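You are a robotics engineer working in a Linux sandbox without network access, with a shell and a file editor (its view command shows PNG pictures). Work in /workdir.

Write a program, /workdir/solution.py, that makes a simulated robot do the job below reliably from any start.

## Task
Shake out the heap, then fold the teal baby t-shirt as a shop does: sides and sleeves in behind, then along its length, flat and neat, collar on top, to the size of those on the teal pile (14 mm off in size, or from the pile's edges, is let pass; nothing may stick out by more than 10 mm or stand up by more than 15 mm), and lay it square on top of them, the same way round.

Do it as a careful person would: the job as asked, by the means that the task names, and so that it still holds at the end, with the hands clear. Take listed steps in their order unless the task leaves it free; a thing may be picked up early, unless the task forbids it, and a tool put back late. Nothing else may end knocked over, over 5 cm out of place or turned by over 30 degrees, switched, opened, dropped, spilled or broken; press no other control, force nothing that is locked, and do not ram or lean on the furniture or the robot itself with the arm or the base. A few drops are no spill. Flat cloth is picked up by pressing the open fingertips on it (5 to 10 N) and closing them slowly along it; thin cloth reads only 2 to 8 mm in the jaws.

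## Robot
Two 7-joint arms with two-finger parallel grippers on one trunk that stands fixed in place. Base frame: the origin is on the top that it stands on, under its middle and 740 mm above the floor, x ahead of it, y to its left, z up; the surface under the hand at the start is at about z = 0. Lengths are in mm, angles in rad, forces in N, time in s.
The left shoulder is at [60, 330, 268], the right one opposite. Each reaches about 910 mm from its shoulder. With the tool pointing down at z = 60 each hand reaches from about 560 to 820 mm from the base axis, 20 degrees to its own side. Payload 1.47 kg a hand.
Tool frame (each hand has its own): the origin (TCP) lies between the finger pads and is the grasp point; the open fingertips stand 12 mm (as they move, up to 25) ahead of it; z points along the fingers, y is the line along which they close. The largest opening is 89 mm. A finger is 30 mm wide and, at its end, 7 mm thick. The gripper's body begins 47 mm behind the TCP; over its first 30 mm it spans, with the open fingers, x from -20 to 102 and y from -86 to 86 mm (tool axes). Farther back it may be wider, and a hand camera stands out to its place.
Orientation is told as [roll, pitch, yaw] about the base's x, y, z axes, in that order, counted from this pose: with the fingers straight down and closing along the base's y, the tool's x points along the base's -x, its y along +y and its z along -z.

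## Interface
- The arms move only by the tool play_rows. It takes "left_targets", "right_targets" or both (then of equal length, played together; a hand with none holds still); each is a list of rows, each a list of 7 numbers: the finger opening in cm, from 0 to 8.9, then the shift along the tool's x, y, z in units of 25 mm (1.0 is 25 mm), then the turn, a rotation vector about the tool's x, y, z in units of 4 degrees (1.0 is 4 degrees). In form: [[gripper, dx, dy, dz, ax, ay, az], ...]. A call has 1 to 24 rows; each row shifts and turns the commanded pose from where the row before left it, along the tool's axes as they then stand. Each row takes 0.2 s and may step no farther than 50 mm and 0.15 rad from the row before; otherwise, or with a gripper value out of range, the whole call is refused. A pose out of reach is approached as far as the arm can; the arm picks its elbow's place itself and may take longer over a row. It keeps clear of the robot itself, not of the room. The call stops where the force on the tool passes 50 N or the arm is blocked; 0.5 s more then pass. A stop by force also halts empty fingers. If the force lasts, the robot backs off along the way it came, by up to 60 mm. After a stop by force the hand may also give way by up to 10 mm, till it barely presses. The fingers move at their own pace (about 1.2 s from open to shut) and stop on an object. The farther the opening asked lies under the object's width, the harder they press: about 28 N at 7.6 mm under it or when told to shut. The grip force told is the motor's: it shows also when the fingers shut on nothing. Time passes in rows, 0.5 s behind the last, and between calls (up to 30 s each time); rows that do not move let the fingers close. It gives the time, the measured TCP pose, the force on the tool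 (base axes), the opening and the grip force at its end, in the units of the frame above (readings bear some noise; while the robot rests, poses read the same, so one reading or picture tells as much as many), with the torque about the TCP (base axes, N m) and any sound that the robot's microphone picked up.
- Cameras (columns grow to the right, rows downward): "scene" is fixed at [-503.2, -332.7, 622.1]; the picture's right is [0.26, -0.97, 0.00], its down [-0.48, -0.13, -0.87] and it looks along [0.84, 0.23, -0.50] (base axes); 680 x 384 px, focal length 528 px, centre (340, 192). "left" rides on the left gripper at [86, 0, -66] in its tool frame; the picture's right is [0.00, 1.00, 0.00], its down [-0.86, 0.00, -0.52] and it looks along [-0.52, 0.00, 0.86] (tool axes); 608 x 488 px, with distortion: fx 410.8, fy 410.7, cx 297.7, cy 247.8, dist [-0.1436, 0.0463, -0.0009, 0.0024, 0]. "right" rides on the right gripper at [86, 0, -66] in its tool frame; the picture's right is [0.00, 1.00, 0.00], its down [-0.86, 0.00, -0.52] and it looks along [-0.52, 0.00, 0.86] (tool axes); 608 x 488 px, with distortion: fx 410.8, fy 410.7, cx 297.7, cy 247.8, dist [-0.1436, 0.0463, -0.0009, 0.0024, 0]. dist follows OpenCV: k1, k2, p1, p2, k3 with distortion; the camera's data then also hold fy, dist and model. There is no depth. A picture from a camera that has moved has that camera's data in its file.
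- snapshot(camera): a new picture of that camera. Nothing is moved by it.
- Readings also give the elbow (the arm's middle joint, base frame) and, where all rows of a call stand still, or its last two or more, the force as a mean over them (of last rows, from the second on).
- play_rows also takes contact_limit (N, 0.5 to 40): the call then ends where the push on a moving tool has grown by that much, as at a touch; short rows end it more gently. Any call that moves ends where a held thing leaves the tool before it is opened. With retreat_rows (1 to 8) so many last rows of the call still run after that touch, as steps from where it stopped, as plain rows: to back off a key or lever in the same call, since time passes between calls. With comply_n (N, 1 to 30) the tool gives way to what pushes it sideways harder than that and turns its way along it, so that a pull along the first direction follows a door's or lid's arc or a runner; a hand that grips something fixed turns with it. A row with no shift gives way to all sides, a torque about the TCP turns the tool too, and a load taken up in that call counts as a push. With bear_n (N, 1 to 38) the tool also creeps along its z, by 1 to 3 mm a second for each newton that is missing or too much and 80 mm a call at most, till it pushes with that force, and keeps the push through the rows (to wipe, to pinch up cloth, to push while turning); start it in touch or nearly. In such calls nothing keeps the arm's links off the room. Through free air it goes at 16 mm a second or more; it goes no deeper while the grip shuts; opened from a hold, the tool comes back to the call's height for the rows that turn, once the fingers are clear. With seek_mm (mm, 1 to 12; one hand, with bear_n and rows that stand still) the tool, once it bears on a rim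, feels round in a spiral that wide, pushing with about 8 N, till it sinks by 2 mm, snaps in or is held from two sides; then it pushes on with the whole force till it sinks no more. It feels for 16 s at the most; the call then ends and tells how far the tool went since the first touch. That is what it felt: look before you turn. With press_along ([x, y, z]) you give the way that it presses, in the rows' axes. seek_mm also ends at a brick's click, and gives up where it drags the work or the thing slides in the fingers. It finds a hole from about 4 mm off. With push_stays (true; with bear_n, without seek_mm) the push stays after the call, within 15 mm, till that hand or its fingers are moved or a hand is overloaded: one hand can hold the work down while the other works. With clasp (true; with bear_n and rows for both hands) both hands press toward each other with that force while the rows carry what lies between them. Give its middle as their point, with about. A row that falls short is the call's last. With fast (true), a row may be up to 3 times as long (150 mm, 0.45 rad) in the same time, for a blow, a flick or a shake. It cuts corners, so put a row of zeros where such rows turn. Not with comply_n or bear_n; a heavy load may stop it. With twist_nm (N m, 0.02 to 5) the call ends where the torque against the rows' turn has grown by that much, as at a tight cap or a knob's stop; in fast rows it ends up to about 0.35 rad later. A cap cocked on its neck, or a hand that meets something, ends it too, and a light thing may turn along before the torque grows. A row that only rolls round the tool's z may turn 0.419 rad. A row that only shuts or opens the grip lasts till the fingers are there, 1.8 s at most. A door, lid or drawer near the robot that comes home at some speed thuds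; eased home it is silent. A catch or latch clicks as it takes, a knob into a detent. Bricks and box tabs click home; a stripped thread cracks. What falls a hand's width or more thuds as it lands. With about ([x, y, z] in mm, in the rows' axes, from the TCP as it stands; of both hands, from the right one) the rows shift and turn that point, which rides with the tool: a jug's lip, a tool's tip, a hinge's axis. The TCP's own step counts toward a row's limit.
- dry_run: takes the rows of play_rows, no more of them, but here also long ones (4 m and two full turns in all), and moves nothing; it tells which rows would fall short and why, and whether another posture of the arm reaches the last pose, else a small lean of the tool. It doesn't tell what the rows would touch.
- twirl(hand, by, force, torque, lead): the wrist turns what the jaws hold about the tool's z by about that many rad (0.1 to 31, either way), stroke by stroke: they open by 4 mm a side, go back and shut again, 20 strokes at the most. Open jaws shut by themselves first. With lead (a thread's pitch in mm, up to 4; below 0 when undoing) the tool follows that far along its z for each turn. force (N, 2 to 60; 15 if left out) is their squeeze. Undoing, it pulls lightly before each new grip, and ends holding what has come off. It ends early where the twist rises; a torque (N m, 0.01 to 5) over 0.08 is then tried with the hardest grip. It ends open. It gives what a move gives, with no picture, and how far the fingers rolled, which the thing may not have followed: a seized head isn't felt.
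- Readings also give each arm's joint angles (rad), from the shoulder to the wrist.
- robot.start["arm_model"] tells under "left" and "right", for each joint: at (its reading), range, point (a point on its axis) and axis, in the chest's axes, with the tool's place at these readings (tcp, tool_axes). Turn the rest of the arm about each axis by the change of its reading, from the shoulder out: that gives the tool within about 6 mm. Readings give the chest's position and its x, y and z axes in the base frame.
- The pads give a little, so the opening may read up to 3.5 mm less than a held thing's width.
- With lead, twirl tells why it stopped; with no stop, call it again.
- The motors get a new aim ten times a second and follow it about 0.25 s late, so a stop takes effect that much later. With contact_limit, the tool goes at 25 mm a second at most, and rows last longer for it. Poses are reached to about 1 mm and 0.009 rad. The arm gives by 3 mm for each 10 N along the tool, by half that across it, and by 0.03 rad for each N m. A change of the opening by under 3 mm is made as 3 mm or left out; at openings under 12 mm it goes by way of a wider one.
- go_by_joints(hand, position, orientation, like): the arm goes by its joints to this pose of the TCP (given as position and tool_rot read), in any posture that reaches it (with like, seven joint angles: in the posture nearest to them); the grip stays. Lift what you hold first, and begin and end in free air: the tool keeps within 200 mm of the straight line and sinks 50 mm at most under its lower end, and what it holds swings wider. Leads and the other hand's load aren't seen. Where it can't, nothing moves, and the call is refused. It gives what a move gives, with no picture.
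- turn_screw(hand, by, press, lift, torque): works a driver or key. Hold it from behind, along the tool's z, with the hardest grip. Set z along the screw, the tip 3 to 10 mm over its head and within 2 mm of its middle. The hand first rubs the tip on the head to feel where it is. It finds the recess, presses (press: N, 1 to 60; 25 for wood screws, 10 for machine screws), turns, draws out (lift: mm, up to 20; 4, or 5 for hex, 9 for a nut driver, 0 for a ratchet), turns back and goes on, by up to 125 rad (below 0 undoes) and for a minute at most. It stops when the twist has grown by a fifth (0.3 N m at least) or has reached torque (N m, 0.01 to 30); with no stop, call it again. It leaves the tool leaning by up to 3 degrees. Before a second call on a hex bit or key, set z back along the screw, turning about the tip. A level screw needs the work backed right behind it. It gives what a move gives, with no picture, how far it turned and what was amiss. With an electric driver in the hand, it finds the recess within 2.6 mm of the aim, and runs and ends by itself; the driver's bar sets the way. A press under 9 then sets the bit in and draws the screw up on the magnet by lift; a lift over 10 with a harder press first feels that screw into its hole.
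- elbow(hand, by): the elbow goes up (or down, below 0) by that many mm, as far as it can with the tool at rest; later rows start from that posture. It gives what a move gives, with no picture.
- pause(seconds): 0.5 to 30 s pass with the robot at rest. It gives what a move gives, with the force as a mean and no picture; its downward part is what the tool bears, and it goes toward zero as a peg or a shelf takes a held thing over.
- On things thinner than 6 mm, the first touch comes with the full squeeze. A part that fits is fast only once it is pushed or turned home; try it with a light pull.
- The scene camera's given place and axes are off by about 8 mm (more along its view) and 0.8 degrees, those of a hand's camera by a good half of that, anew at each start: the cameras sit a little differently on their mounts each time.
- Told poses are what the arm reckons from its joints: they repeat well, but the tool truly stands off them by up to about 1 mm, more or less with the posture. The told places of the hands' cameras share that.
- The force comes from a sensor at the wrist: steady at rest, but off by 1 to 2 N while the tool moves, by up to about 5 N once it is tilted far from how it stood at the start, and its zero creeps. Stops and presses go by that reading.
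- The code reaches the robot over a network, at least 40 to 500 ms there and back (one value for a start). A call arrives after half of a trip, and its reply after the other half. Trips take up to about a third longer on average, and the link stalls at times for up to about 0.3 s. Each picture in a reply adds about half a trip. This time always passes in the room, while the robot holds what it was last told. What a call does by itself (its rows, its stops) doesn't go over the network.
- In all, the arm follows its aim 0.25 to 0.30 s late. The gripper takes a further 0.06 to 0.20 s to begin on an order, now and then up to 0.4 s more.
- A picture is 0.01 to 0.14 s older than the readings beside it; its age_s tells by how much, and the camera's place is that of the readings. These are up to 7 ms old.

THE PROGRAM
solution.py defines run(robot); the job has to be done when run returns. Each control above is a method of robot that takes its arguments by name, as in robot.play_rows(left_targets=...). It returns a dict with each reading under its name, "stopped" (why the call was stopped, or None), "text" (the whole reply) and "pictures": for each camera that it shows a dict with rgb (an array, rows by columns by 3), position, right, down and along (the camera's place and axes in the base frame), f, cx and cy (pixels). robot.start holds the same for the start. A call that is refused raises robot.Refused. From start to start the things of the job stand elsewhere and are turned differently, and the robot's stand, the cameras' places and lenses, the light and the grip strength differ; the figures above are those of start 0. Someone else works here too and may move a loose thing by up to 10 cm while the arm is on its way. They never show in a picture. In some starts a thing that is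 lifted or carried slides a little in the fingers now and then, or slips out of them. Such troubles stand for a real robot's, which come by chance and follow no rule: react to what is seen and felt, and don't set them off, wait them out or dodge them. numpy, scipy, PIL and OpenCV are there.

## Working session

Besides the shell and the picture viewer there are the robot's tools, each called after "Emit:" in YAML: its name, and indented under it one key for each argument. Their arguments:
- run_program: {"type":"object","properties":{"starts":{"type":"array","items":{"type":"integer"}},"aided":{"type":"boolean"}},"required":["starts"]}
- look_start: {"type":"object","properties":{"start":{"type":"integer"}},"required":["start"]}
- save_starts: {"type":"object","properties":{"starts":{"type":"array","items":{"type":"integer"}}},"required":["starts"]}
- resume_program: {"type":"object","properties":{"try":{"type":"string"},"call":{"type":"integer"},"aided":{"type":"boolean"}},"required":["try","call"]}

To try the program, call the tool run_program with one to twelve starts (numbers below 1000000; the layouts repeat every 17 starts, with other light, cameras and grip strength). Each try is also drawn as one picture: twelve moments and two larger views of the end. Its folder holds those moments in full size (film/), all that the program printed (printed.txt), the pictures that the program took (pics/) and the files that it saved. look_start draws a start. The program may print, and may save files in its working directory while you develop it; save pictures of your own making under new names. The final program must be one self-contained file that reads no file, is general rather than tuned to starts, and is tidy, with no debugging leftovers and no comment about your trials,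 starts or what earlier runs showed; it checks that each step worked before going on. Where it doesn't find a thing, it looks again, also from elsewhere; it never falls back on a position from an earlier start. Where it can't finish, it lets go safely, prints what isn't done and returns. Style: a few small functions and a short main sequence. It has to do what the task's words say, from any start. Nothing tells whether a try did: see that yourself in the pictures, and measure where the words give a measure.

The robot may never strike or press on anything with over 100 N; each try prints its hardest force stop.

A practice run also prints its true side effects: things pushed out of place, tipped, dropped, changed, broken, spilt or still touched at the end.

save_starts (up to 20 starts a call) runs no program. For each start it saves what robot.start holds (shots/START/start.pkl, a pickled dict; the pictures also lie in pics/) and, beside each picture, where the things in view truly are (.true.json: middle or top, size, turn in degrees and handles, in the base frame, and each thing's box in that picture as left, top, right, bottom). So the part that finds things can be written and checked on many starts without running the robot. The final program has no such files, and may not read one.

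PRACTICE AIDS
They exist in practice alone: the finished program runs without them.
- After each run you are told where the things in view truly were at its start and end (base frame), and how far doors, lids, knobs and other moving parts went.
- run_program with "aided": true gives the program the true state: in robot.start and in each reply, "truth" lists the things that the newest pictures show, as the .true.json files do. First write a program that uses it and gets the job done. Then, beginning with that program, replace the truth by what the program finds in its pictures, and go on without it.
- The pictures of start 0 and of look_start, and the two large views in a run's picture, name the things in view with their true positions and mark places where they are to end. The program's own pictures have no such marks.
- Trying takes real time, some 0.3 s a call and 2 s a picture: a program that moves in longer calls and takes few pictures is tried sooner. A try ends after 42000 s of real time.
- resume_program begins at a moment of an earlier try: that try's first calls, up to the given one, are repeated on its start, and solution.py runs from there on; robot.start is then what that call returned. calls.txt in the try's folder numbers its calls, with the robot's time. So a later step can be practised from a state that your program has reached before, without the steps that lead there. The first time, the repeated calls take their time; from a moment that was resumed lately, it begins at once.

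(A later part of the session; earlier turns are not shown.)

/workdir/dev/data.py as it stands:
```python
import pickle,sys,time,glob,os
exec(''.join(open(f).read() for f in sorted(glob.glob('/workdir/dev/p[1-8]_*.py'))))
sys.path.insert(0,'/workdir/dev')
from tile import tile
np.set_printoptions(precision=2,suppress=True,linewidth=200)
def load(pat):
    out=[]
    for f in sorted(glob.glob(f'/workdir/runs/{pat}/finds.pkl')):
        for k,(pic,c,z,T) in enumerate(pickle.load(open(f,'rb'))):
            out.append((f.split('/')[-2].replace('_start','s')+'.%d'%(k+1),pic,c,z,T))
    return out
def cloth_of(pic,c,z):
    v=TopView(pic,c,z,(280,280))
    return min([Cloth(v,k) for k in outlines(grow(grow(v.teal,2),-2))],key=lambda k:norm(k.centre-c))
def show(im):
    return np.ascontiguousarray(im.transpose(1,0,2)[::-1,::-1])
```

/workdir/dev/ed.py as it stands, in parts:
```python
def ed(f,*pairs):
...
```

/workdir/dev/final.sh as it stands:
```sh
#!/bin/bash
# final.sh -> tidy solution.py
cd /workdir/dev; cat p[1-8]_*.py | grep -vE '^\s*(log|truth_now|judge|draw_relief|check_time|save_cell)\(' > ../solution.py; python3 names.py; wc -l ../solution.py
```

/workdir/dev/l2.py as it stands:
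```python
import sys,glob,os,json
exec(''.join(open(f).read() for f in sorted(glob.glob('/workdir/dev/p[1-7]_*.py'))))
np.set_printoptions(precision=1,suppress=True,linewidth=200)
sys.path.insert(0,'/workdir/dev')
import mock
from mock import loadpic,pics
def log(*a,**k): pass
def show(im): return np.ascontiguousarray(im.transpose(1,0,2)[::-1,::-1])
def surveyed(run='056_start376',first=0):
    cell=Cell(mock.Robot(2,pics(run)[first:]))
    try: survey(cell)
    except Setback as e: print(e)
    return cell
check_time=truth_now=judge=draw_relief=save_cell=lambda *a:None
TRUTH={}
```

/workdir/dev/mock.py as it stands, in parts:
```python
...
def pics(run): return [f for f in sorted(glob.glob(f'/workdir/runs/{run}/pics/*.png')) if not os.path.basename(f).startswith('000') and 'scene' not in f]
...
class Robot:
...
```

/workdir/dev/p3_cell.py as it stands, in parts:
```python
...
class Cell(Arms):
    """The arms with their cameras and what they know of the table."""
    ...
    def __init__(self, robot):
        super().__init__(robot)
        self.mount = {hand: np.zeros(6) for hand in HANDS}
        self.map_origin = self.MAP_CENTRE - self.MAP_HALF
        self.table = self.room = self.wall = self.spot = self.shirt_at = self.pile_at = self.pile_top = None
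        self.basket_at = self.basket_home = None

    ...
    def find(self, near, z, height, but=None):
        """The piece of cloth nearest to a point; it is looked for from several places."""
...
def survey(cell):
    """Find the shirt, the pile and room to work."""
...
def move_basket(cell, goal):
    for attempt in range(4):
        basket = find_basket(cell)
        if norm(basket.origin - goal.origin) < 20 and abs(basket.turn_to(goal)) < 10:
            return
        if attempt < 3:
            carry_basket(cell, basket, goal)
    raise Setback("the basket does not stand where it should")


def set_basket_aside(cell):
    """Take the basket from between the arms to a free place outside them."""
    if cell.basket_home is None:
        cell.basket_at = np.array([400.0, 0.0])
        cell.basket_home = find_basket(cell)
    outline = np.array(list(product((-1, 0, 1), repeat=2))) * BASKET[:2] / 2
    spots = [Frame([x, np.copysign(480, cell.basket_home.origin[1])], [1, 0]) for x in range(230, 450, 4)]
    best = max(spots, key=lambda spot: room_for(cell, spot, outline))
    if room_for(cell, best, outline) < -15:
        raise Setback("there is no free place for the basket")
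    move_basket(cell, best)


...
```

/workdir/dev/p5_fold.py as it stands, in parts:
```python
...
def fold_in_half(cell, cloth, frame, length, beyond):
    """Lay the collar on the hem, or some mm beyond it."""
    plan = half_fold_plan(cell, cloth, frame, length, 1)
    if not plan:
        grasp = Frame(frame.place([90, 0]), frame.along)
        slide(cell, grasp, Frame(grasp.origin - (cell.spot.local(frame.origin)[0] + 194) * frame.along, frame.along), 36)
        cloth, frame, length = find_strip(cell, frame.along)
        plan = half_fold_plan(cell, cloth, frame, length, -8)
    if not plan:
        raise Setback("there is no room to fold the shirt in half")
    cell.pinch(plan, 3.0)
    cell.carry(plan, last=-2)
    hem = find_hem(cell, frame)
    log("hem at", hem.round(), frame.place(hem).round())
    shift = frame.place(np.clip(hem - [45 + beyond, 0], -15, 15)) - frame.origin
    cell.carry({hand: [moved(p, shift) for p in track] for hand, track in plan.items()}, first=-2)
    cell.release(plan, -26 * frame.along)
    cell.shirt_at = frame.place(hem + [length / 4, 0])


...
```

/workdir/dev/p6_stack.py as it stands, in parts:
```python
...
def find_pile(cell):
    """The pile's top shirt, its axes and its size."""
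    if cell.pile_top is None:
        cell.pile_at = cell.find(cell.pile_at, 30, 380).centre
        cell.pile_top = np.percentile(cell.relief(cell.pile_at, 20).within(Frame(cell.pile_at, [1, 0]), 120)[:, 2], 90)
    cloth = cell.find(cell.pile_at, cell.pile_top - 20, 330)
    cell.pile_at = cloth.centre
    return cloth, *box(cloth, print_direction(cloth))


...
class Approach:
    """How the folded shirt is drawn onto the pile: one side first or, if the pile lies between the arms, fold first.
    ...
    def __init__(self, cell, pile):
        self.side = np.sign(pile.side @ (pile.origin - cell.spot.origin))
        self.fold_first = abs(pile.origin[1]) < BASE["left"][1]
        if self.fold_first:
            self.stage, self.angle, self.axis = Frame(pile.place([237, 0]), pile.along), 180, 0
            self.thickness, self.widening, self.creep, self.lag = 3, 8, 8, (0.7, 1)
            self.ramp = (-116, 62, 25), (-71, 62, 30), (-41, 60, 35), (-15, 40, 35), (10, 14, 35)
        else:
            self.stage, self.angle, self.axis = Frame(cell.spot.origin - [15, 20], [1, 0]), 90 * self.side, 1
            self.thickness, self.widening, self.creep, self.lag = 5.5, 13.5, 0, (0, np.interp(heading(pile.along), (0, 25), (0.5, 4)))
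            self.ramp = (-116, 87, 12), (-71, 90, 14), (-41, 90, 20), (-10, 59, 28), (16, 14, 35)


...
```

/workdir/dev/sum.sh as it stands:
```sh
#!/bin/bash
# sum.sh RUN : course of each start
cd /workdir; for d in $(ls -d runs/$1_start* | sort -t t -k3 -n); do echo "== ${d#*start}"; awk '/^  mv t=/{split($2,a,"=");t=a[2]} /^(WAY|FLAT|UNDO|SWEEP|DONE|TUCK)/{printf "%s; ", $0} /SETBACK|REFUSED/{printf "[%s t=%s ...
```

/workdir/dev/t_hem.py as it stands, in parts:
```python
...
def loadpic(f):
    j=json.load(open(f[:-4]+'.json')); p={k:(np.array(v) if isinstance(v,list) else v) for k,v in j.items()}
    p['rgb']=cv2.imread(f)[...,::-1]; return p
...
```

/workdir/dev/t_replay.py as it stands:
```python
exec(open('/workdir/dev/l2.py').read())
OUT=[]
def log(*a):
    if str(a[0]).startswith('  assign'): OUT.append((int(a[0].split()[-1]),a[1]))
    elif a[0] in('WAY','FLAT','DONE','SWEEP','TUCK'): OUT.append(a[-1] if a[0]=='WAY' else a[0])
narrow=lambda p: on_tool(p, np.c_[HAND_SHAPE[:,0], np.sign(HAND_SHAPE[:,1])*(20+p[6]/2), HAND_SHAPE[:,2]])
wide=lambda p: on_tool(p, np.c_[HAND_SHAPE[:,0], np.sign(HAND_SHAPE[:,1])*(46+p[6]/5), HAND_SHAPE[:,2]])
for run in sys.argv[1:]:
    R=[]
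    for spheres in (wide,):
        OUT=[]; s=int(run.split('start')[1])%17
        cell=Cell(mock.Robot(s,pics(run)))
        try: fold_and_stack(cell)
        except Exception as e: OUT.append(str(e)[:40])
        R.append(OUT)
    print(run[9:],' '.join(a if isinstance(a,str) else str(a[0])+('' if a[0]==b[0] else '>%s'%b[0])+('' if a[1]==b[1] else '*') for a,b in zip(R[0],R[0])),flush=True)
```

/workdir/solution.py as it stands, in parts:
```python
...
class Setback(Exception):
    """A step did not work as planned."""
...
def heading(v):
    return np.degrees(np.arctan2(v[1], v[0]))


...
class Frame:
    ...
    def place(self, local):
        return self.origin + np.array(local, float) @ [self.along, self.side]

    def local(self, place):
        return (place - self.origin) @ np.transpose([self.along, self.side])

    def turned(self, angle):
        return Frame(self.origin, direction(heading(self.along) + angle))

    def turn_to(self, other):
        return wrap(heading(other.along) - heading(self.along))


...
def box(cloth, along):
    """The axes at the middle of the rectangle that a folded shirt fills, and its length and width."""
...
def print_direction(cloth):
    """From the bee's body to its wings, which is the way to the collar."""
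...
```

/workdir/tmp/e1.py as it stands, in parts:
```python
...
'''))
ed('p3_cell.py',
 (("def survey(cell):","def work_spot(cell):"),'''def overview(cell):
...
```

```bash
cd /workdir && grep -v RELIEF tmp/b.txt | cut -c1-220
```

```text
== 066_start598
   pile [ 176. -530.] -17 [178. 164.] 36.5
   one tip;   two tips;   collar;   hem;   FLAT
   strip [349. 149.]
   strip [350. 148.]
   hem at [45. -2.] [107.   7.]
   packet [192.   3.] 176 [170. 150.]
   packet [240. -19.] -6 [172. 155.]
   staged [-6. -9.] bee 139.0
   collar 0.63
   SWEEP
   packet [239. -19.] -5 [172. 156.]
   staged [-7. -8.] bee 138.0
   collar 0.74
   PILE SHIFT [ 1. -1.] -1 0.56
   ON PILE [-2.  0.] -2 0.53 beyond [-4.  8. -1. -4.] hem 1
   TUCK [58. 82.]
   ON PILE [-1. -1.] -3 0.54 beyond [-4.  4. -1. -3.] hem 0
ROUND the shirt does not lie square on the pile 312_left.png
   UNDO
   pile [ 177. -530.] -17 [179. 164.] 36.5
   one tip;   two tips;   across;   across;   across;   collar;   one tip;   two tips;   collar;   hem;   FLAT
   strip [349. 150.]
   strip [350. 150.]
   hem at [45.  5.] [107.  -5.]
   packet [189.  -3.] -179 [173. 155.]
   packet [241. -25.] 4 [176. 160.]
   staged [-3. -5.] bee 135.0
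   collar 0.81
   PILE SHIFT [0. 0.] 0 0.57
   ON PILE [-1. -5.] -3 0.89 beyond [-3.  1. -3. -0.] hem -2
   DONE
== 066_start599
   pile [ 217. -594.] -21 [178. 163.] 38.0
   one tip;   two tips;   collar;   hem;   FLAT
   strip [344. 150.]
   strip [346. 150.]
   hem at [43.  7.] [106.  15.]
   packet [185.  15.] 177 [175. 149.]
   packet [244. -17.] 0 [176. 152.]
   staged [ -1. -11.] bee 147.0
   collar 0.69
   SWEEP
   packet [250. -17.] 1 [175. 151.]
   staged [ -2. -12.] bee 147.0
   collar 0.78
   SWEEP
   packet [255. -15.] -2 [175. 152.]
   staged [ -3. -11.] bee 147.0
   collar 0.77
   SWEEP
   packet [259. -16.] 0 [175. 153.]
   staged [ -2. -10.] bee 147.0
   collar 0.78
ROUND the collar does not lie flat and level with the hem 245_left.png
   UNDO
   pile [ 217. -594.] -21 [178. 163.] 38.0
   one tip;   two tips;   across;   collar;   hem;   FLAT
   strip [341. 151.]
   strip [345. 151.]
   hem at [44.  2.] [106.   3.]
   packet [189.  -2.] 177 [172. 150.]
   packet [241. -14.] 3 [175. 153.]
   staged [ -2. -10.] bee 145.0
   collar 0.76
   PILE SHIFT [ 2. -1.] -1 0.51
   ON PILE [ 3. -4.] -6 0.73 beyond [ 2.  2. -5.  1.] hem 8
ROUND the shirt does not lie square on the pile 519_left.png
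   UNDO
   pile [ 217. -594.] -21 [177. 163.] 38.0
   one tip;   two tips;   across;   collar;   one tip;   two tips;   collar;   hem;   FLAT
   strip [341. 150.]
   strip [344. 150.]
   hem at [47. -2.] [108.  -2.]
   packet [189.  -1.] 177 [169. 152.]
   packet [241. -20.] -4 [171. 155.]
   staged [-6. -8.] bee 138.0
   collar 0.79
   PILE SHIFT [ 1. -0.] 0 0.83
   ON PILE [-1. -4.] -1 0.73 beyond [-2.  3. -3. -5.] hem 3
   DONE
== 066_start602
   pile [ 165. -497.] -20 [179. 163.] 39.5
   one tip;   two tips;   collar;   FLAT
   strip [337. 155.]
   strip [338. 154.]
   hem at [53.  7.] [115.  12.]
   packet [191.  10.] 177 [158. 154.]
   packet [238. -23.] -8 [162. 154.]
   staged [-17.  -9.] bee 117.0
   collar 0.54
   SWEEP
   packet [278. -26.] -20 [169. 160.]
   packet [242. -18.] 10 [171. 160.]
   staged [-7. -4.] bee 125.0
   collar 0.74
   PILE SHIFT [ 3. -2.] -1 0.66
   ON PILE [ -2. -14.] -5 0.73 beyond [-2. -3. -5. 12.] hem -9
   TUCK [ 52. -82.]
   ON PILE [ -1. -14.] -4 0.73 beyond [ 0. -5. -5. 10.] hem -8
   TUCK [ 31. -82.]
   ON PILE [ -2. -21.] -10 0.72 beyond [-0. -6. -6. 12.] hem -10
   TUCK [ 54. -82.]
   ON PILE [  0. -25.] -4 0.71 beyond [-0. -6. -6. 18.] hem -10
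   TUCK [ 46. -82.]
   ON PILE [  2. -23.] -1 0.72 beyond [ 3. -6. -7. 16.] hem -9
ROUND the shirt does not lie square on the pile 484_left.png
   UNDO
   pile [ 165. -497.] -20 [178. 164.] 39.5
   one tip;   two tips;   across;   collar;   hem;   one tip;   two tips;   collar;   hem;   hem;   one tip;   two tips;   collar;   hem;   FLAT
   strip [342. 145.]
   hem at [51.  2.] [140.  10.]
   packet [219.  13.] 180 [169. 152.]
   packet [239. -17.] 3 [171. 156.]
   staged [-7. -7.] bee 139.0
   collar 0.77
   PILE SHIFT [ 2. -1.] -1 0.52
   ON PILE [-1. -6.] 0 0.61 beyond [-5.  7.  1.  5.] hem 4
   TUCK [52. 82.]
   ON PILE [-0. -5.] 0 0.66 beyond [-4.  5. -1.  4.] hem 4
   DONE
```

```bash
cd /workdir && mkdir -p dev/old/v18c && cp dev/p[1-7]_*.py dev/old/v18c/ && PYTHONPATH=/workdir/dev python3 - <<'E'
from ed import ed
ed('p3_cell.py',
("""        self.basket_at = self.basket_home = None""","""        self.pile_box = self.basket_at = self.basket_home = None"""))
ed('p6_stack.py',
('''    """The pile's top shirt, its axes and its size."""''','''    """The pile's top shirt, its axes and its size. A pile that has grown since it was last seen is pushed square first."""'''),
("""    cloth = cell.find(cell.pile_at, cell.pile_top - 20, 330)
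    cell.pile_at = cloth.centre
    return cloth, *box(cloth, print_direction(cloth))
""",
'''    for attempt in range(4):
        cloth = cell.find(cell.pile_at, cell.pile_top - 20, 330)
        pile, size = box(cloth, print_direction(cloth))
        if cell.pile_box is None or (size - cell.pile_box[1]).max() < 9:
            cell.pile_at, cell.pile_box = cloth.centre, (pile, size)
            return cloth, pile, size
        if attempt < 3:
            square_pile(cell, cloth, *cell.pile_box)
    raise Setback("the pile is no longer square")


def square_pile(cell, cloth, pile, size):
    """Push the pile's top shirt back by the middle of the edge that has been dragged out."""
    front, half = max(((pile.turned(90 * i), size[i % 2] / 2) for i in range(4)),
                      key=lambda way: way[0].local(cloth.outline)[:, 0].max() - way[1])
    ahead, aside = front.local(cloth.outline).T - [[half], [0]]
    log("SQUARE", round(pile.turn_to(front)), round(ahead.max()))
    if 0 < ahead.max() < 100:
        middle = np.percentile(aside[ahead > ahead.max() / 2], [0, 100]).mean()
        push_edge(cell, front.place([half + 8, np.clip(middle, -30, 30)]), front.along, -12, ahead.max() + 20)
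'''),
("""3, 8, 8, (0.7, 1)""","""3, 8, 16, (0.7, 1)"""))
ed('p5_fold.py',
("""frame.place(np.clip(hem - [45 + beyond, 0], -15, 15))""","""frame.place(np.clip(hem - [45, 0], -15, 15) - [beyond, 0])"""))
E
cat dev/build.sh; cat dev/m18.py
cat dev/m18.py > dev/m19.py; cat >> dev/m19.py <<'E'
UNTIL = 800
_find_pile = find_pile
SHOVED = []
def find_pile(cell):
    found = _find_pile(cell)
    if not SHOVED:
        SHOVED.append(1)
        _, pile, size = found
        a = Approach(cell, pile)
        back = pile.turned(a.angle + 180)
        push_edge(cell, back.place([size[a.axis] / 2 + 8 - 55, 14]), back.along, -10, 80)
        found = _find_pile(cell)
        log("SQUARED", found[1].origin.round(), round(heading(found[1].along)), found[2].round(), "was", pile.origin.round(), round(heading(pile.along)))
        if not a.fold_first:
            raise TimeUp
    return found
E
timeout 200 python3 - <<'E'
exec(open('/workdir/dev/l2.py').read())
def log(*a):
    if a[0]=='SQUARE' or 'assign' in a[0]: print(*a)
P=sorted(pics('066_start597'),key=lambda f:int(os.path.basename(f).split('_')[0]))
cell=Cell(mock.Robot(2,list(P)))
survey(cell); set_basket_aside(cell); survey(cell); _,pile,size=find_pile(cell)
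Q=[f for f in P if int(os.path.basename(f).split('_')[0])>790 and 'right' in f and abs(loadpic(f)['position'][2]-330)<6 and loadpic(f)['position'][0]<100][:1]
cell.robot.files=Q
pe=push_edge
def push_edge(c,*a): print('push',a); pe(c,*a)
try: find_pile(cell)
except Setback as e: print(e)
E
dev/build.sh m19.py
```

```text
#!/bin/bash
# build.sh main.py  -> debug build
cd /workdir/dev; cat p[1-8]_*.py dbg.py "$@" > ../solution.py; python3 -c "import ast;ast.parse(open('/workdir/solution.py').read())"
python3 /workdir/dev/names.py
UNTIL = 1000
SQUARE 180 76
push (array([ -46. , -179.9]), array([-1. , -0.2]), -12, np.float64(95.76500418951684))
  assign least 2 {'right': [-140.0, -199.0, 96.0, 281.0]}
  assign least 5 {'right': [-140.0, -199.0, 99.0, 281.0]}
SQUARE 180 76
push (array([ -46. , -179.9]), array([-1. , -0.2]), -12, np.float64(95.76500418951684))
  assign least 2 {'right': [-140.0, -199.0, 96.0, 281.0]}
  assign least 5 {'right': [-140.0, -199.0, 99.0, 281.0]}
SQUARE 180 76
push (array([ -46. , -179.9]), array([-1. , -0.2]), -12, np.float64(95.76500418951684))
  assign least 2 {'right': [-140.0, -199.0, 96.0, 281.0]}
  assign least 5 {'right': [-140.0, -199.0, 99.0, 281.0]}
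the pile is no longer square
```

Emit:
run_program:
  starts: [631,648,629,630]
  aided: true

```text
start 631: the program ran to its end; ended at 650 s after 315 calls; force stops 0; side effects: baby tee is still touched; picture: runs/067_start631/film.png
truly, at the start (base frame, mm): teal baby t-shirt middle [83.0, 144.0, 32.0], its own corners (two of the hem, then the upper outer ends) [[36.0, 108.0, 2.0], [69.0, 121.0, 2.0], [165.0, 93.0, 5.0], [47.0, 217.0, 6.0]], the middle of its top edge [167.0, 189.0, 8.0], 23% lying open; box leaflet middle [487.0, 430.0, 133.0], turned -90.0 degrees; small wicker basket middle [413.0, -100.0, 35.0], turned -90.0 degrees; purple washcloth middle [419.0, -109.0, 28.0], its own corners [[429.0, -101.0, 11.0], [513.0, -73.0, 19.0], [518.0, -52.0, 27.0], [309.0, -48.0, 27.0]], 25% lying open
truly, at the end (base frame, mm): teal baby t-shirt middle [43.0, -177.0, 51.0], its own corners (two of the hem, then the upper outer ends) [[117.0, -127.0, 50.0], [130.0, -188.0, 49.0], [63.0, -188.0, 45.0], [38.0, -152.0, 51.0]], the middle of its top edge [117.0, -156.0, 49.0], 29% lying open; filler leaflet middle [487.0, -420.0, 133.0], turned -90.0 degrees; box leaflet middle [488.0, 431.0, 133.0], turned -90.0 degrees
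Done: folding the shirt and laying it square on the pile.
Done: putting the basket back.
real 3418

start 648: the program ran to its end; ended at 1135 s after 550 calls; force stops 0; side effects: cloth basket was pushed out of place; picture: runs/067_start648/film.png
truly, at the start (base frame, mm): teal baby t-shirt middle [83.0, 144.0, 32.0], its own corners (two of the hem, then the upper outer ends) [[36.0, 108.0, 2.0], [69.0, 121.0, 2.0], [165.0, 93.0, 5.0], [47.0, 217.0, 6.0]], the middle of its top edge [167.0, 189.0, 8.0], 23% lying open; purple washcloth middle [419.0, -109.0, 28.0], its own corners [[429.0, -101.0, 11.0], [513.0, -73.0, 19.0], [518.0, -52.0, 27.0], [309.0, -48.0, 27.0]], 25% lying open; small wicker basket middle [413.0, -100.0, 35.0], turned -90.0 degrees; box leaflet middle [487.0, 430.0, 133.0], turned -90.0 degrees
truly, at the end (base frame, mm): teal baby t-shirt middle [51.0, -163.0, 51.0], its own corners (two of the hem, then the upper outer ends) [[123.0, -119.0, 53.0], [140.0, -181.0, 49.0], [60.0, -169.0, 51.0], [47.0, -137.0, 53.0]], the middle of its top edge [129.0, -135.0, 53.0], 28% lying open; folded baby t-shirt middle [45.0, -178.0, 30.0], turned -70.0 degrees; folded baby t-shirt middle [55.0, -165.0, 10.0], turned -81.0 degrees; box leaflet middle [487.0, 430.0, 133.0], turned -90.0 degrees
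This attempt is given up: the shirt does not lie square on the pile.
real 3287

start 629: the program ran to its end; ended at 123 s after 48 calls; force stops 0; side effects: none; picture: runs/067_start629/film.png
truly, at the start (base frame, mm): teal baby t-shirt middle [133.0, -106.0, 32.0], its own corners (two of the hem, then the upper outer ends) [[86.0, -141.0, 2.0], [119.0, -129.0, 2.0], [216.0, -157.0, 5.0], [98.0, -33.0, 6.0]], the middle of its top edge [217.0, -61.0, 8.0], 23% lying open; box leaflet middle [537.0, 180.0, 133.0], turned -90.0 degrees; folded baby t-shirt middle [245.0, -573.0, 30.0], turned -99.0 degrees; filler leaflet middle [537.0, -670.0, 133.0], turned -90.0 degrees; folded baby t-shirt middle [253.0, -578.0, 10.0], turned -101.0 degrees; purple washcloth middle [469.0, -359.0, 28.0], its own corners [[479.0, -351.0, 11.0], [563.0, -323.0, 19.0], [568.0, -302.0, 27.0], [359.0, -298.0, 27.0]], 25% lying open; small wicker basket middle [463.0, -350.0, 35.0], turned -90.0 degrees
truly, at the end (base frame, mm): teal baby t-shirt middle [133.0, -106.0, 32.0], its own corners (two of the hem, then the upper outer ends) [[86.0, -141.0, 2.0], [119.0, -129.0, 2.0], [216.0, -157.0, 5.0], [98.0, -33.0, 6.0]], the middle of its top edge [217.0, -61.0, 8.0], 23% lying open; folded baby t-shirt middle [250.0, -577.0, 30.0], turned -91.0 degrees; folded baby t-shirt middle [253.0, -579.0, 10.0], turned -101.0 degrees; filler leaflet middle [537.0, -670.0, 133.0], turned -90.0 degrees; purple washcloth middle [469.0, -359.0, 28.0], its own corners [[479.0, -351.0, 11.0], [563.0, -323.0, 19.0], [568.0, -302.0, 27.0], [359.0, -298.0, 27.0]], 25% lying open; small wicker basket middle [463.0, -350.0, 35.0], turned -90.0 degrees
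real 124

start 630: the program ran to its end; ended at 68 s after 33 calls; force stops 0; side effects: none; picture: runs/067_start630/film.png
truly, at the start (base frame, mm): teal baby t-shirt middle [133.0, -106.0, 32.0], its own corners (two of the hem, then the upper outer ends) [[86.0, -141.0, 2.0], [119.0, -129.0, 2.0], [216.0, -157.0, 5.0], [98.0, -33.0, 6.0]], the middle of its top edge [217.0, -61.0, 8.0], 23% lying open; filler leaflet middle [537.0, -670.0, 133.0], turned -90.0 degrees; box leaflet middle [537.0, 180.0, 133.0], turned -90.0 degrees; folded baby t-shirt middle [184.0, -528.0, 30.0], turned -63.0 degrees; purple washcloth middle [469.0, -359.0, 28.0], its own corners [[479.0, -351.0, 11.0], [563.0, -323.0, 19.0], [568.0, -302.0, 27.0], [359.0, -298.0, 27.0]], 25% lying open; small wicker basket middle [463.0, -350.0, 35.0], turned -90.0 degrees; folded baby t-shirt middle [189.0, -517.0, 10.0], turned -66.0 degrees
truly, at the end (base frame, mm): teal baby t-shirt middle [133.0, -106.0, 32.0], its own corners (two of the hem, then the upper outer ends) [[86.0, -141.0, 2.0], [119.0, -129.0, 2.0], [216.0, -157.0, 5.0], [98.0, -33.0, 6.0]], the middle of its top edge [217.0, -61.0, 8.0], 23% lying open; folded baby t-shirt middle [184.0, -528.0, 30.0], turned -63.0 degrees; folded baby t-shirt middle [189.0, -517.0, 10.0], turned -66.0 degrees; purple washcloth middle [469.0, -359.0, 28.0], its own corners [[479.0, -351.0, 11.0], [563.0, -323.0, 19.0], [568.0, -302.0, 27.0], [359.0, -298.0, 27.0]], 25% lying open; small wicker basket middle [463.0, -350.0, 35.0], turned -90.0 degrees; filler leaflet middle [537.0, -670.0, 133.0], turned -90.0 degrees
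real 78
```

```bash
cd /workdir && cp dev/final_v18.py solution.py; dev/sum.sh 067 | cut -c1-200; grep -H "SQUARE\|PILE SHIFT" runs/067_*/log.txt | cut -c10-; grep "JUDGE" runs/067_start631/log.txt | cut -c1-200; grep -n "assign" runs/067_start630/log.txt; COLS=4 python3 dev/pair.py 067
```

```text
== 629

== 630

== 631
WAY one tip; WAY two tips; WAY collar; FLAT; 
   strip [344. 160.] hem at [44.  0.] [ staged [-12.  -6.] bee 128.0 collar 0.78 38.0 34.0 33.0 31.0 
   ON PILE [-6.  3.] 5 0.85 beyond [ 2.  7. -6. -1.] hem 7 TUCK [43. 83.]; 30.0 29.0 
   ON PILE [-6.  3.] 5 0.8 beyond [ 2.  4. -6. -1.] hem 6 DONE; 
== 648
WAY one tip; WAY two tips; WAY collar; WAY hem; FLAT; 
   strip [346. 156.] hem at [51. -1.] [ staged [-12.  -3.] bee 129.0 collar 0.73 35.0 34.0 33.0 30.0 
   ON PILE [2. 3.] 3 0.86 beyond [ 3. 12. -4. -0.] hem -2 TUCK [42. 81.]; 29.0 28.0 29.0 
   ON PILE [4. 6.] 4 0.83 beyond [ 4.  7. -4. -2.] hem -2 TUCK [46. 81.]; 31.0 30.0 30.0 30.0 
   ON PILE [5. 8.] 4 0.8 beyond [ 6.  8. -4. -2.] hem -1 TUCK [20. 81.]; 33.0 31.0 31.0 31.0 31.0 
   ON PILE [ 7. 13.] 5 0.72 beyond [ 6.  8. -4. -5.] hem -2 TUCK [50. 81.]; 34.0 31.0 31.0 31.0 31.0 
   ON PILE [ 9. 15.] 5 0.68 beyond [ 8.  9. -5. -6.] hem -2 [ROUND SETBACK Setback('the shirt does not lie square on the pile')  t=1130.2]

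start629/log.txt:SQUARE -90 53
start629/log.txt:SQUARED [ 251. -577.] -4 [177. 164.] was [ 246. -574.] -9
start630/log.txt:SQUARED [ 182. -529.] 27 [177. 162.] was [ 182. -529.] 26
start631/log.txt:SQUARE 180 54
start631/log.txt:SQUARED [  47. -179.] 13 [176. 166.] was [  51. -175.] 11
start631/log.txt:PILE SHIFT [-1.  2.] 0 0.68
start648/log.txt:SQUARE -180 52
start648/log.txt:SQUARED [  48. -177.] 17 [180. 163.] was [  51. -176.] 11
start648/log.txt:PILE SHIFT [-2. -1.] -1 0.7
JUDGE corners [[-80, 73], [-75, -68], [85, -73], [85, 82]] own [[79, 36], [76, -29], [11, -10], [-3, 31]] neck [72.  9.] top 31.0 pile [49, -181, 30] 15
JUDGE corners [[-80, 74], [-75, -68], [85, -73], [84, 81]] own [[80, 35], [76, -28], [11, -11], [-3, 31]] neck [72.  7.] top 29.0 pile [49, -181, 30] 15
24:  assign least -53 {'right': [119.0, -433.0, 95.0, 206.0]}
25:  assign least -19 {'right': [119.0, -433.0, 97.0, 206.0]}
```

View /workdir/runs/067_start631/film.png

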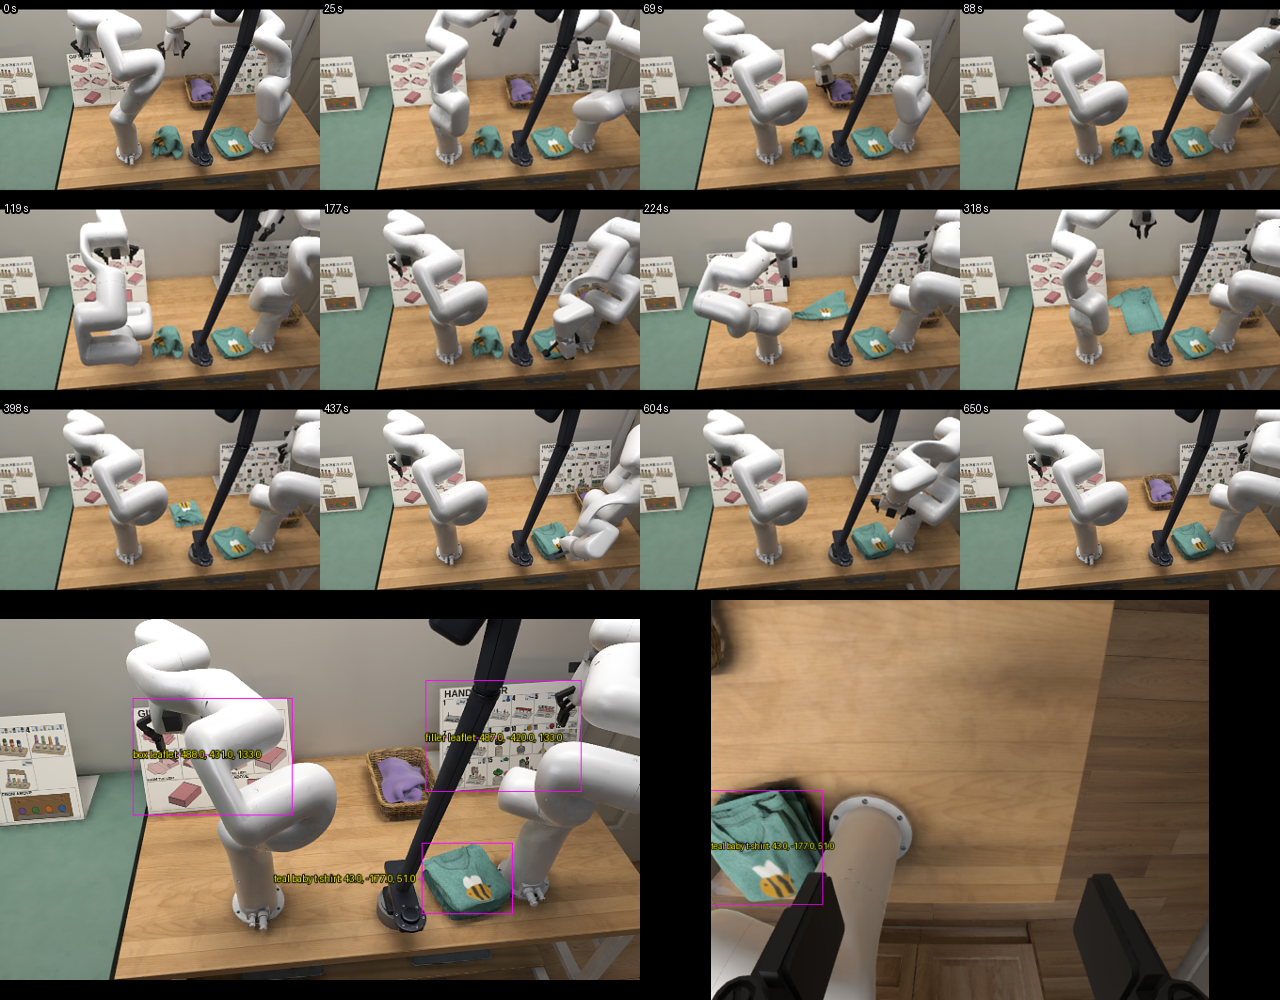

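Emit:
run_program:
  starts: [607]

```text
start 607: the program ran to its end; ended at 617 s after 275 calls; force stops 0; side effects: none; picture: runs/068_start607/film.png
truly, at the start (base frame, mm): teal baby t-shirt middle [133.0, -106.0, 32.0], its own corners (two of the hem, then the upper outer ends) [[86.0, -141.0, 2.0], [119.0, -129.0, 2.0], [216.0, -157.0, 5.0], [98.0, -33.0, 6.0]], the middle of its top edge [217.0, -61.0, 8.0], 23% lying open; filler leaflet middle [537.0, -670.0, 133.0], turned -90.0 degrees; box leaflet middle [537.0, 180.0, 133.0], turned -90.0 degrees; purple washcloth middle [469.0, -359.0, 28.0], its own corners [[479.0, -351.0, 11.0], [563.0, -323.0, 19.0], [568.0, -302.0, 27.0], [359.0, -298.0, 27.0]], 25% lying open; small wicker basket middle [463.0, -350.0, 35.0], turned -90.0 degrees; folded baby t-shirt middle [193.0, -559.0, 30.0], turned -98.0 degrees; folded baby t-shirt middle [202.0, -564.0, 10.0], turned -101.0 degrees
truly, at the end (base frame, mm): teal baby t-shirt middle [185.0, -559.0, 51.0], its own corners (two of the hem, then the upper outer ends) [[282.0, -534.0, 57.0], [264.0, -609.0, 53.0], [173.0, -613.0, 50.0], [175.0, -569.0, 49.0]], the middle of its top edge [256.0, -579.0, 46.0], 29% lying open; folded baby t-shirt middle [192.0, -559.0, 30.0], turned -99.0 degrees; folded baby t-shirt middle [202.0, -560.0, 10.0], turned -101.0 degrees; purple washcloth middle [469.0, -359.0, 28.0], its own corners [[479.0, -351.0, 11.0], [563.0, -323.0, 19.0], [568.0, -302.0, 27.0], [359.0, -298.0, 27.0]], 25% lying open; small wicker basket middle [463.0, -350.0, 35.0], turned -90.0 degrees; filler leaflet middle [537.0, -670.0, 133.0], turned -90.0 degrees
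Done: folding the shirt and laying it square on the pile.
```

```bash
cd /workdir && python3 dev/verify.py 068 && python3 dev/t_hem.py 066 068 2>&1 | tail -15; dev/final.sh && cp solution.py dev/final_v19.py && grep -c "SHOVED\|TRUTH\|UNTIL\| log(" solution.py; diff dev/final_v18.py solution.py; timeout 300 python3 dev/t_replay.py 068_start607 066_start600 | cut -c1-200
```

```text
start607 pile [ 193.5 -559.3] -8 [178.4 163.3] top 38.0 | over collar/left/fold/right [ 1.8  2.  -2.6  5.8] outline size [174.  166.3] | height med 22.5 p99 28.5 print turn -6
595 (5) 199:[171 159 hem 4] PILE 265:[172 173 hem 5] PILE 299:[172 172 hem 6] PILE 333:[173 167 hem 7]
596 (2) 196:[171 150 hem 2 C] 210:[171 151 hem 2 C] 222:[169 151 hem 0] PILE 287:[177 157 hem 11] PILE 316:[176 158 hem 10]
597 79:[184 169 hem 9] 83:[182 166 hem 7] 86:[181 167 hem 6] 189:[181 167 hem 6] (3) 211:[173 159 hem 8] 461:[181 167 hem 6] 658:[182 167 hem 7] (-3) 678:[172 156 hem -3] 825:[244 167 hem 70] 1085:[240 167 hem 65] 1261:[241 167 hem 67] (1) 1282:[169 159 hem 4] 1319:[239 167 hem 64] 1470:[239 167 hem 65] (4) 1492:[171 161 hem 7] 1529:[239 167 hem 64] 1647:[239 167 hem 64] (1) 1669:[170 163 hem 1] 1706:[239 166 hem 64] 1897:[240 166 hem 65] (-11) 1917:[169 150 hem -8]
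598 (-1) 193:[172 155 hem 2 C] 207:[172 155 hem 2] PILE 272:[171 163 hem 1] PILE 306:[171 160 hem 1] (-2) 583:[175 160 hem -1] PILE 658:[171 162 hem -2]
599 (9) 196:[175 152 hem 10 C] 210:[175 152 hem 10] 224:[175 152 hem 10] 238:[175 153 hem 9] (7) 437:[175 153 hem 8] PILE 514:[174 159 hem 8] (1) 753:[171 155 hem 1] PILE 815:[171 158 hem 3]
600 (-4) 191:[176 160 hem -1] PILE 246:[173 160 hem 1] PILE 280:[174 161 hem 1] PILE 301:[175 161 hem 2] PILE 333:[176 159 hem 2]
601 (0) 200:[171 154 hem 0] PILE 265:[170 159 hem 0]
602 (-23) 180:[162 154 hem -20 C] (-16) 210:[171 160 hem -12] PILE 288:[172 168 hem -8] PILE 336:[173 167 hem -8] PILE 384:[172 167 hem -8] PILE 445:[171 173 hem -9] PILE 479:[172 169 hem -9] (0) 783:[172 157 hem 3] PILE 844:[174 165 hem 6] PILE 876:[174 165 hem 5]
603 (1) 178:[168 160 hem -0] PILE 244:[177 171 hem 11] PILE 292:[178 170 hem 12] PILE 340:[177 169 hem 12] PILE 401:[178 168 hem 13] PILE 443:[178 170 hem 12]
604 (6) 203:[177 158 hem 9] 217:[176 159 hem 8] PILE 283:[176 165 hem 9]
605 (9) 201:[178 159 hem 14] 215:[177 159 hem 13] 227:[177 161 hem 12] 241:[177 161 hem 12] (5) 509:[173 159 hem 7 C] 523:[172 160 hem 6 C] 534:[170 161 hem 5] PILE 596:[175 175 hem 8] PILE 616:[173 170 hem 9] PILE 635:[174 169 hem 10] PILE 668:[178 170 hem 10] PILE 688:[178 166 hem 11]
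606 (0) 199:[170 149 hem 1 C] 213:[170 149 hem 1] PILE 265:[176 167 hem 10] PILE 288:[174 164 hem 7]
607 (4) 198:[171 157 hem 4 C] 212:[171 158 hem 4 C] 224:[169 158 hem 4] PILE 281:[174 168 hem 10] PILE 302:[176 166 hem 12] PILE 316:[174 166 hem 8]
1399 ../solution.py
0
587c587
<         self.basket_at = self.basket_home = None
---
>         self.pile_box = self.basket_at = self.basket_home = None
1103c1103
<     shift = frame.place(np.clip(hem - [45 + beyond, 0], -15, 15)) - frame.origin
---
>     shift = frame.place(np.clip(hem - [45, 0], -15, 15) - [beyond, 0]) - frame.origin
1164c1164
<     """The pile's top shirt, its axes and its size."""
---
>     """The pile's top shirt, its axes and its size. A pile that has grown since it was last seen is pushed square first."""
1168,1170c1168,1186
<     cloth = cell.find(cell.pile_at, cell.pile_top - 20, 330)
<     cell.pile_at = cloth.centre
<     return cloth, *box(cloth, print_direction(cloth))
---
>     for attempt in range(4):
>         cloth = cell.find(cell.pile_at, cell.pile_top - 20, 330)
>         pile, size = box(cloth, print_direction(cloth))
>         if cell.pile_box is None or (size - cell.pile_box[1]).max() < 9:
>             cell.pile_at, cell.pile_box = cloth.centre, (pile, size)
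>             return cloth, pile, size
>         if attempt < 3:
>             square_pile(cell, cloth, *cell.pile_box)
>     raise Setback("the pile is no longer square")
> 
> 
> def square_pile(cell, cloth, pile, size):
>     """Push the pile's top shirt back by the middle of the edge that has been dragged out."""
>     front, half = max(((pile.turned(90 * i), size[i % 2] / 2) for i in range(4)),
>                       key=lambda way: way[0].local(cloth.outline)[:, 0].max() - way[1])
>     ahead, aside = front.local(cloth.outline).T - [[half], [0]]
>     if 0 < ahead.max() < 100:
>         middle = np.percentile(aside[ahead > ahead.max() / 2], [0, 100]).mean()
>         push_edge(cell, front.place([half + 8, np.clip(middle, -30, 30)]), front.along, -12, ahead.max() + 20)
1188c1204
<             self.thickness, self.widening, self.creep, self.lag = 3, 8, 8, (0.7, 1)
---
>             self.thickness, self.widening, self.creep, self.lag = 3, 8, 16, (0.7, 1)
607 18 one tip 26 two tips 15 collar 11 hem FLAT 6 6 -25 19 0 27 SWEEP 68 SWEEP 42 18 -2 1 31 56 TUCK 16 56 12 DONE
600 18 one tip 23 two tips 12 collar 8 hem FLAT 7 10 -28 19 -4 29 16 -3 -1 32 31 TUCK 15 55 48 TUCK 15 55 TUCK 15 55 46 DONE
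```

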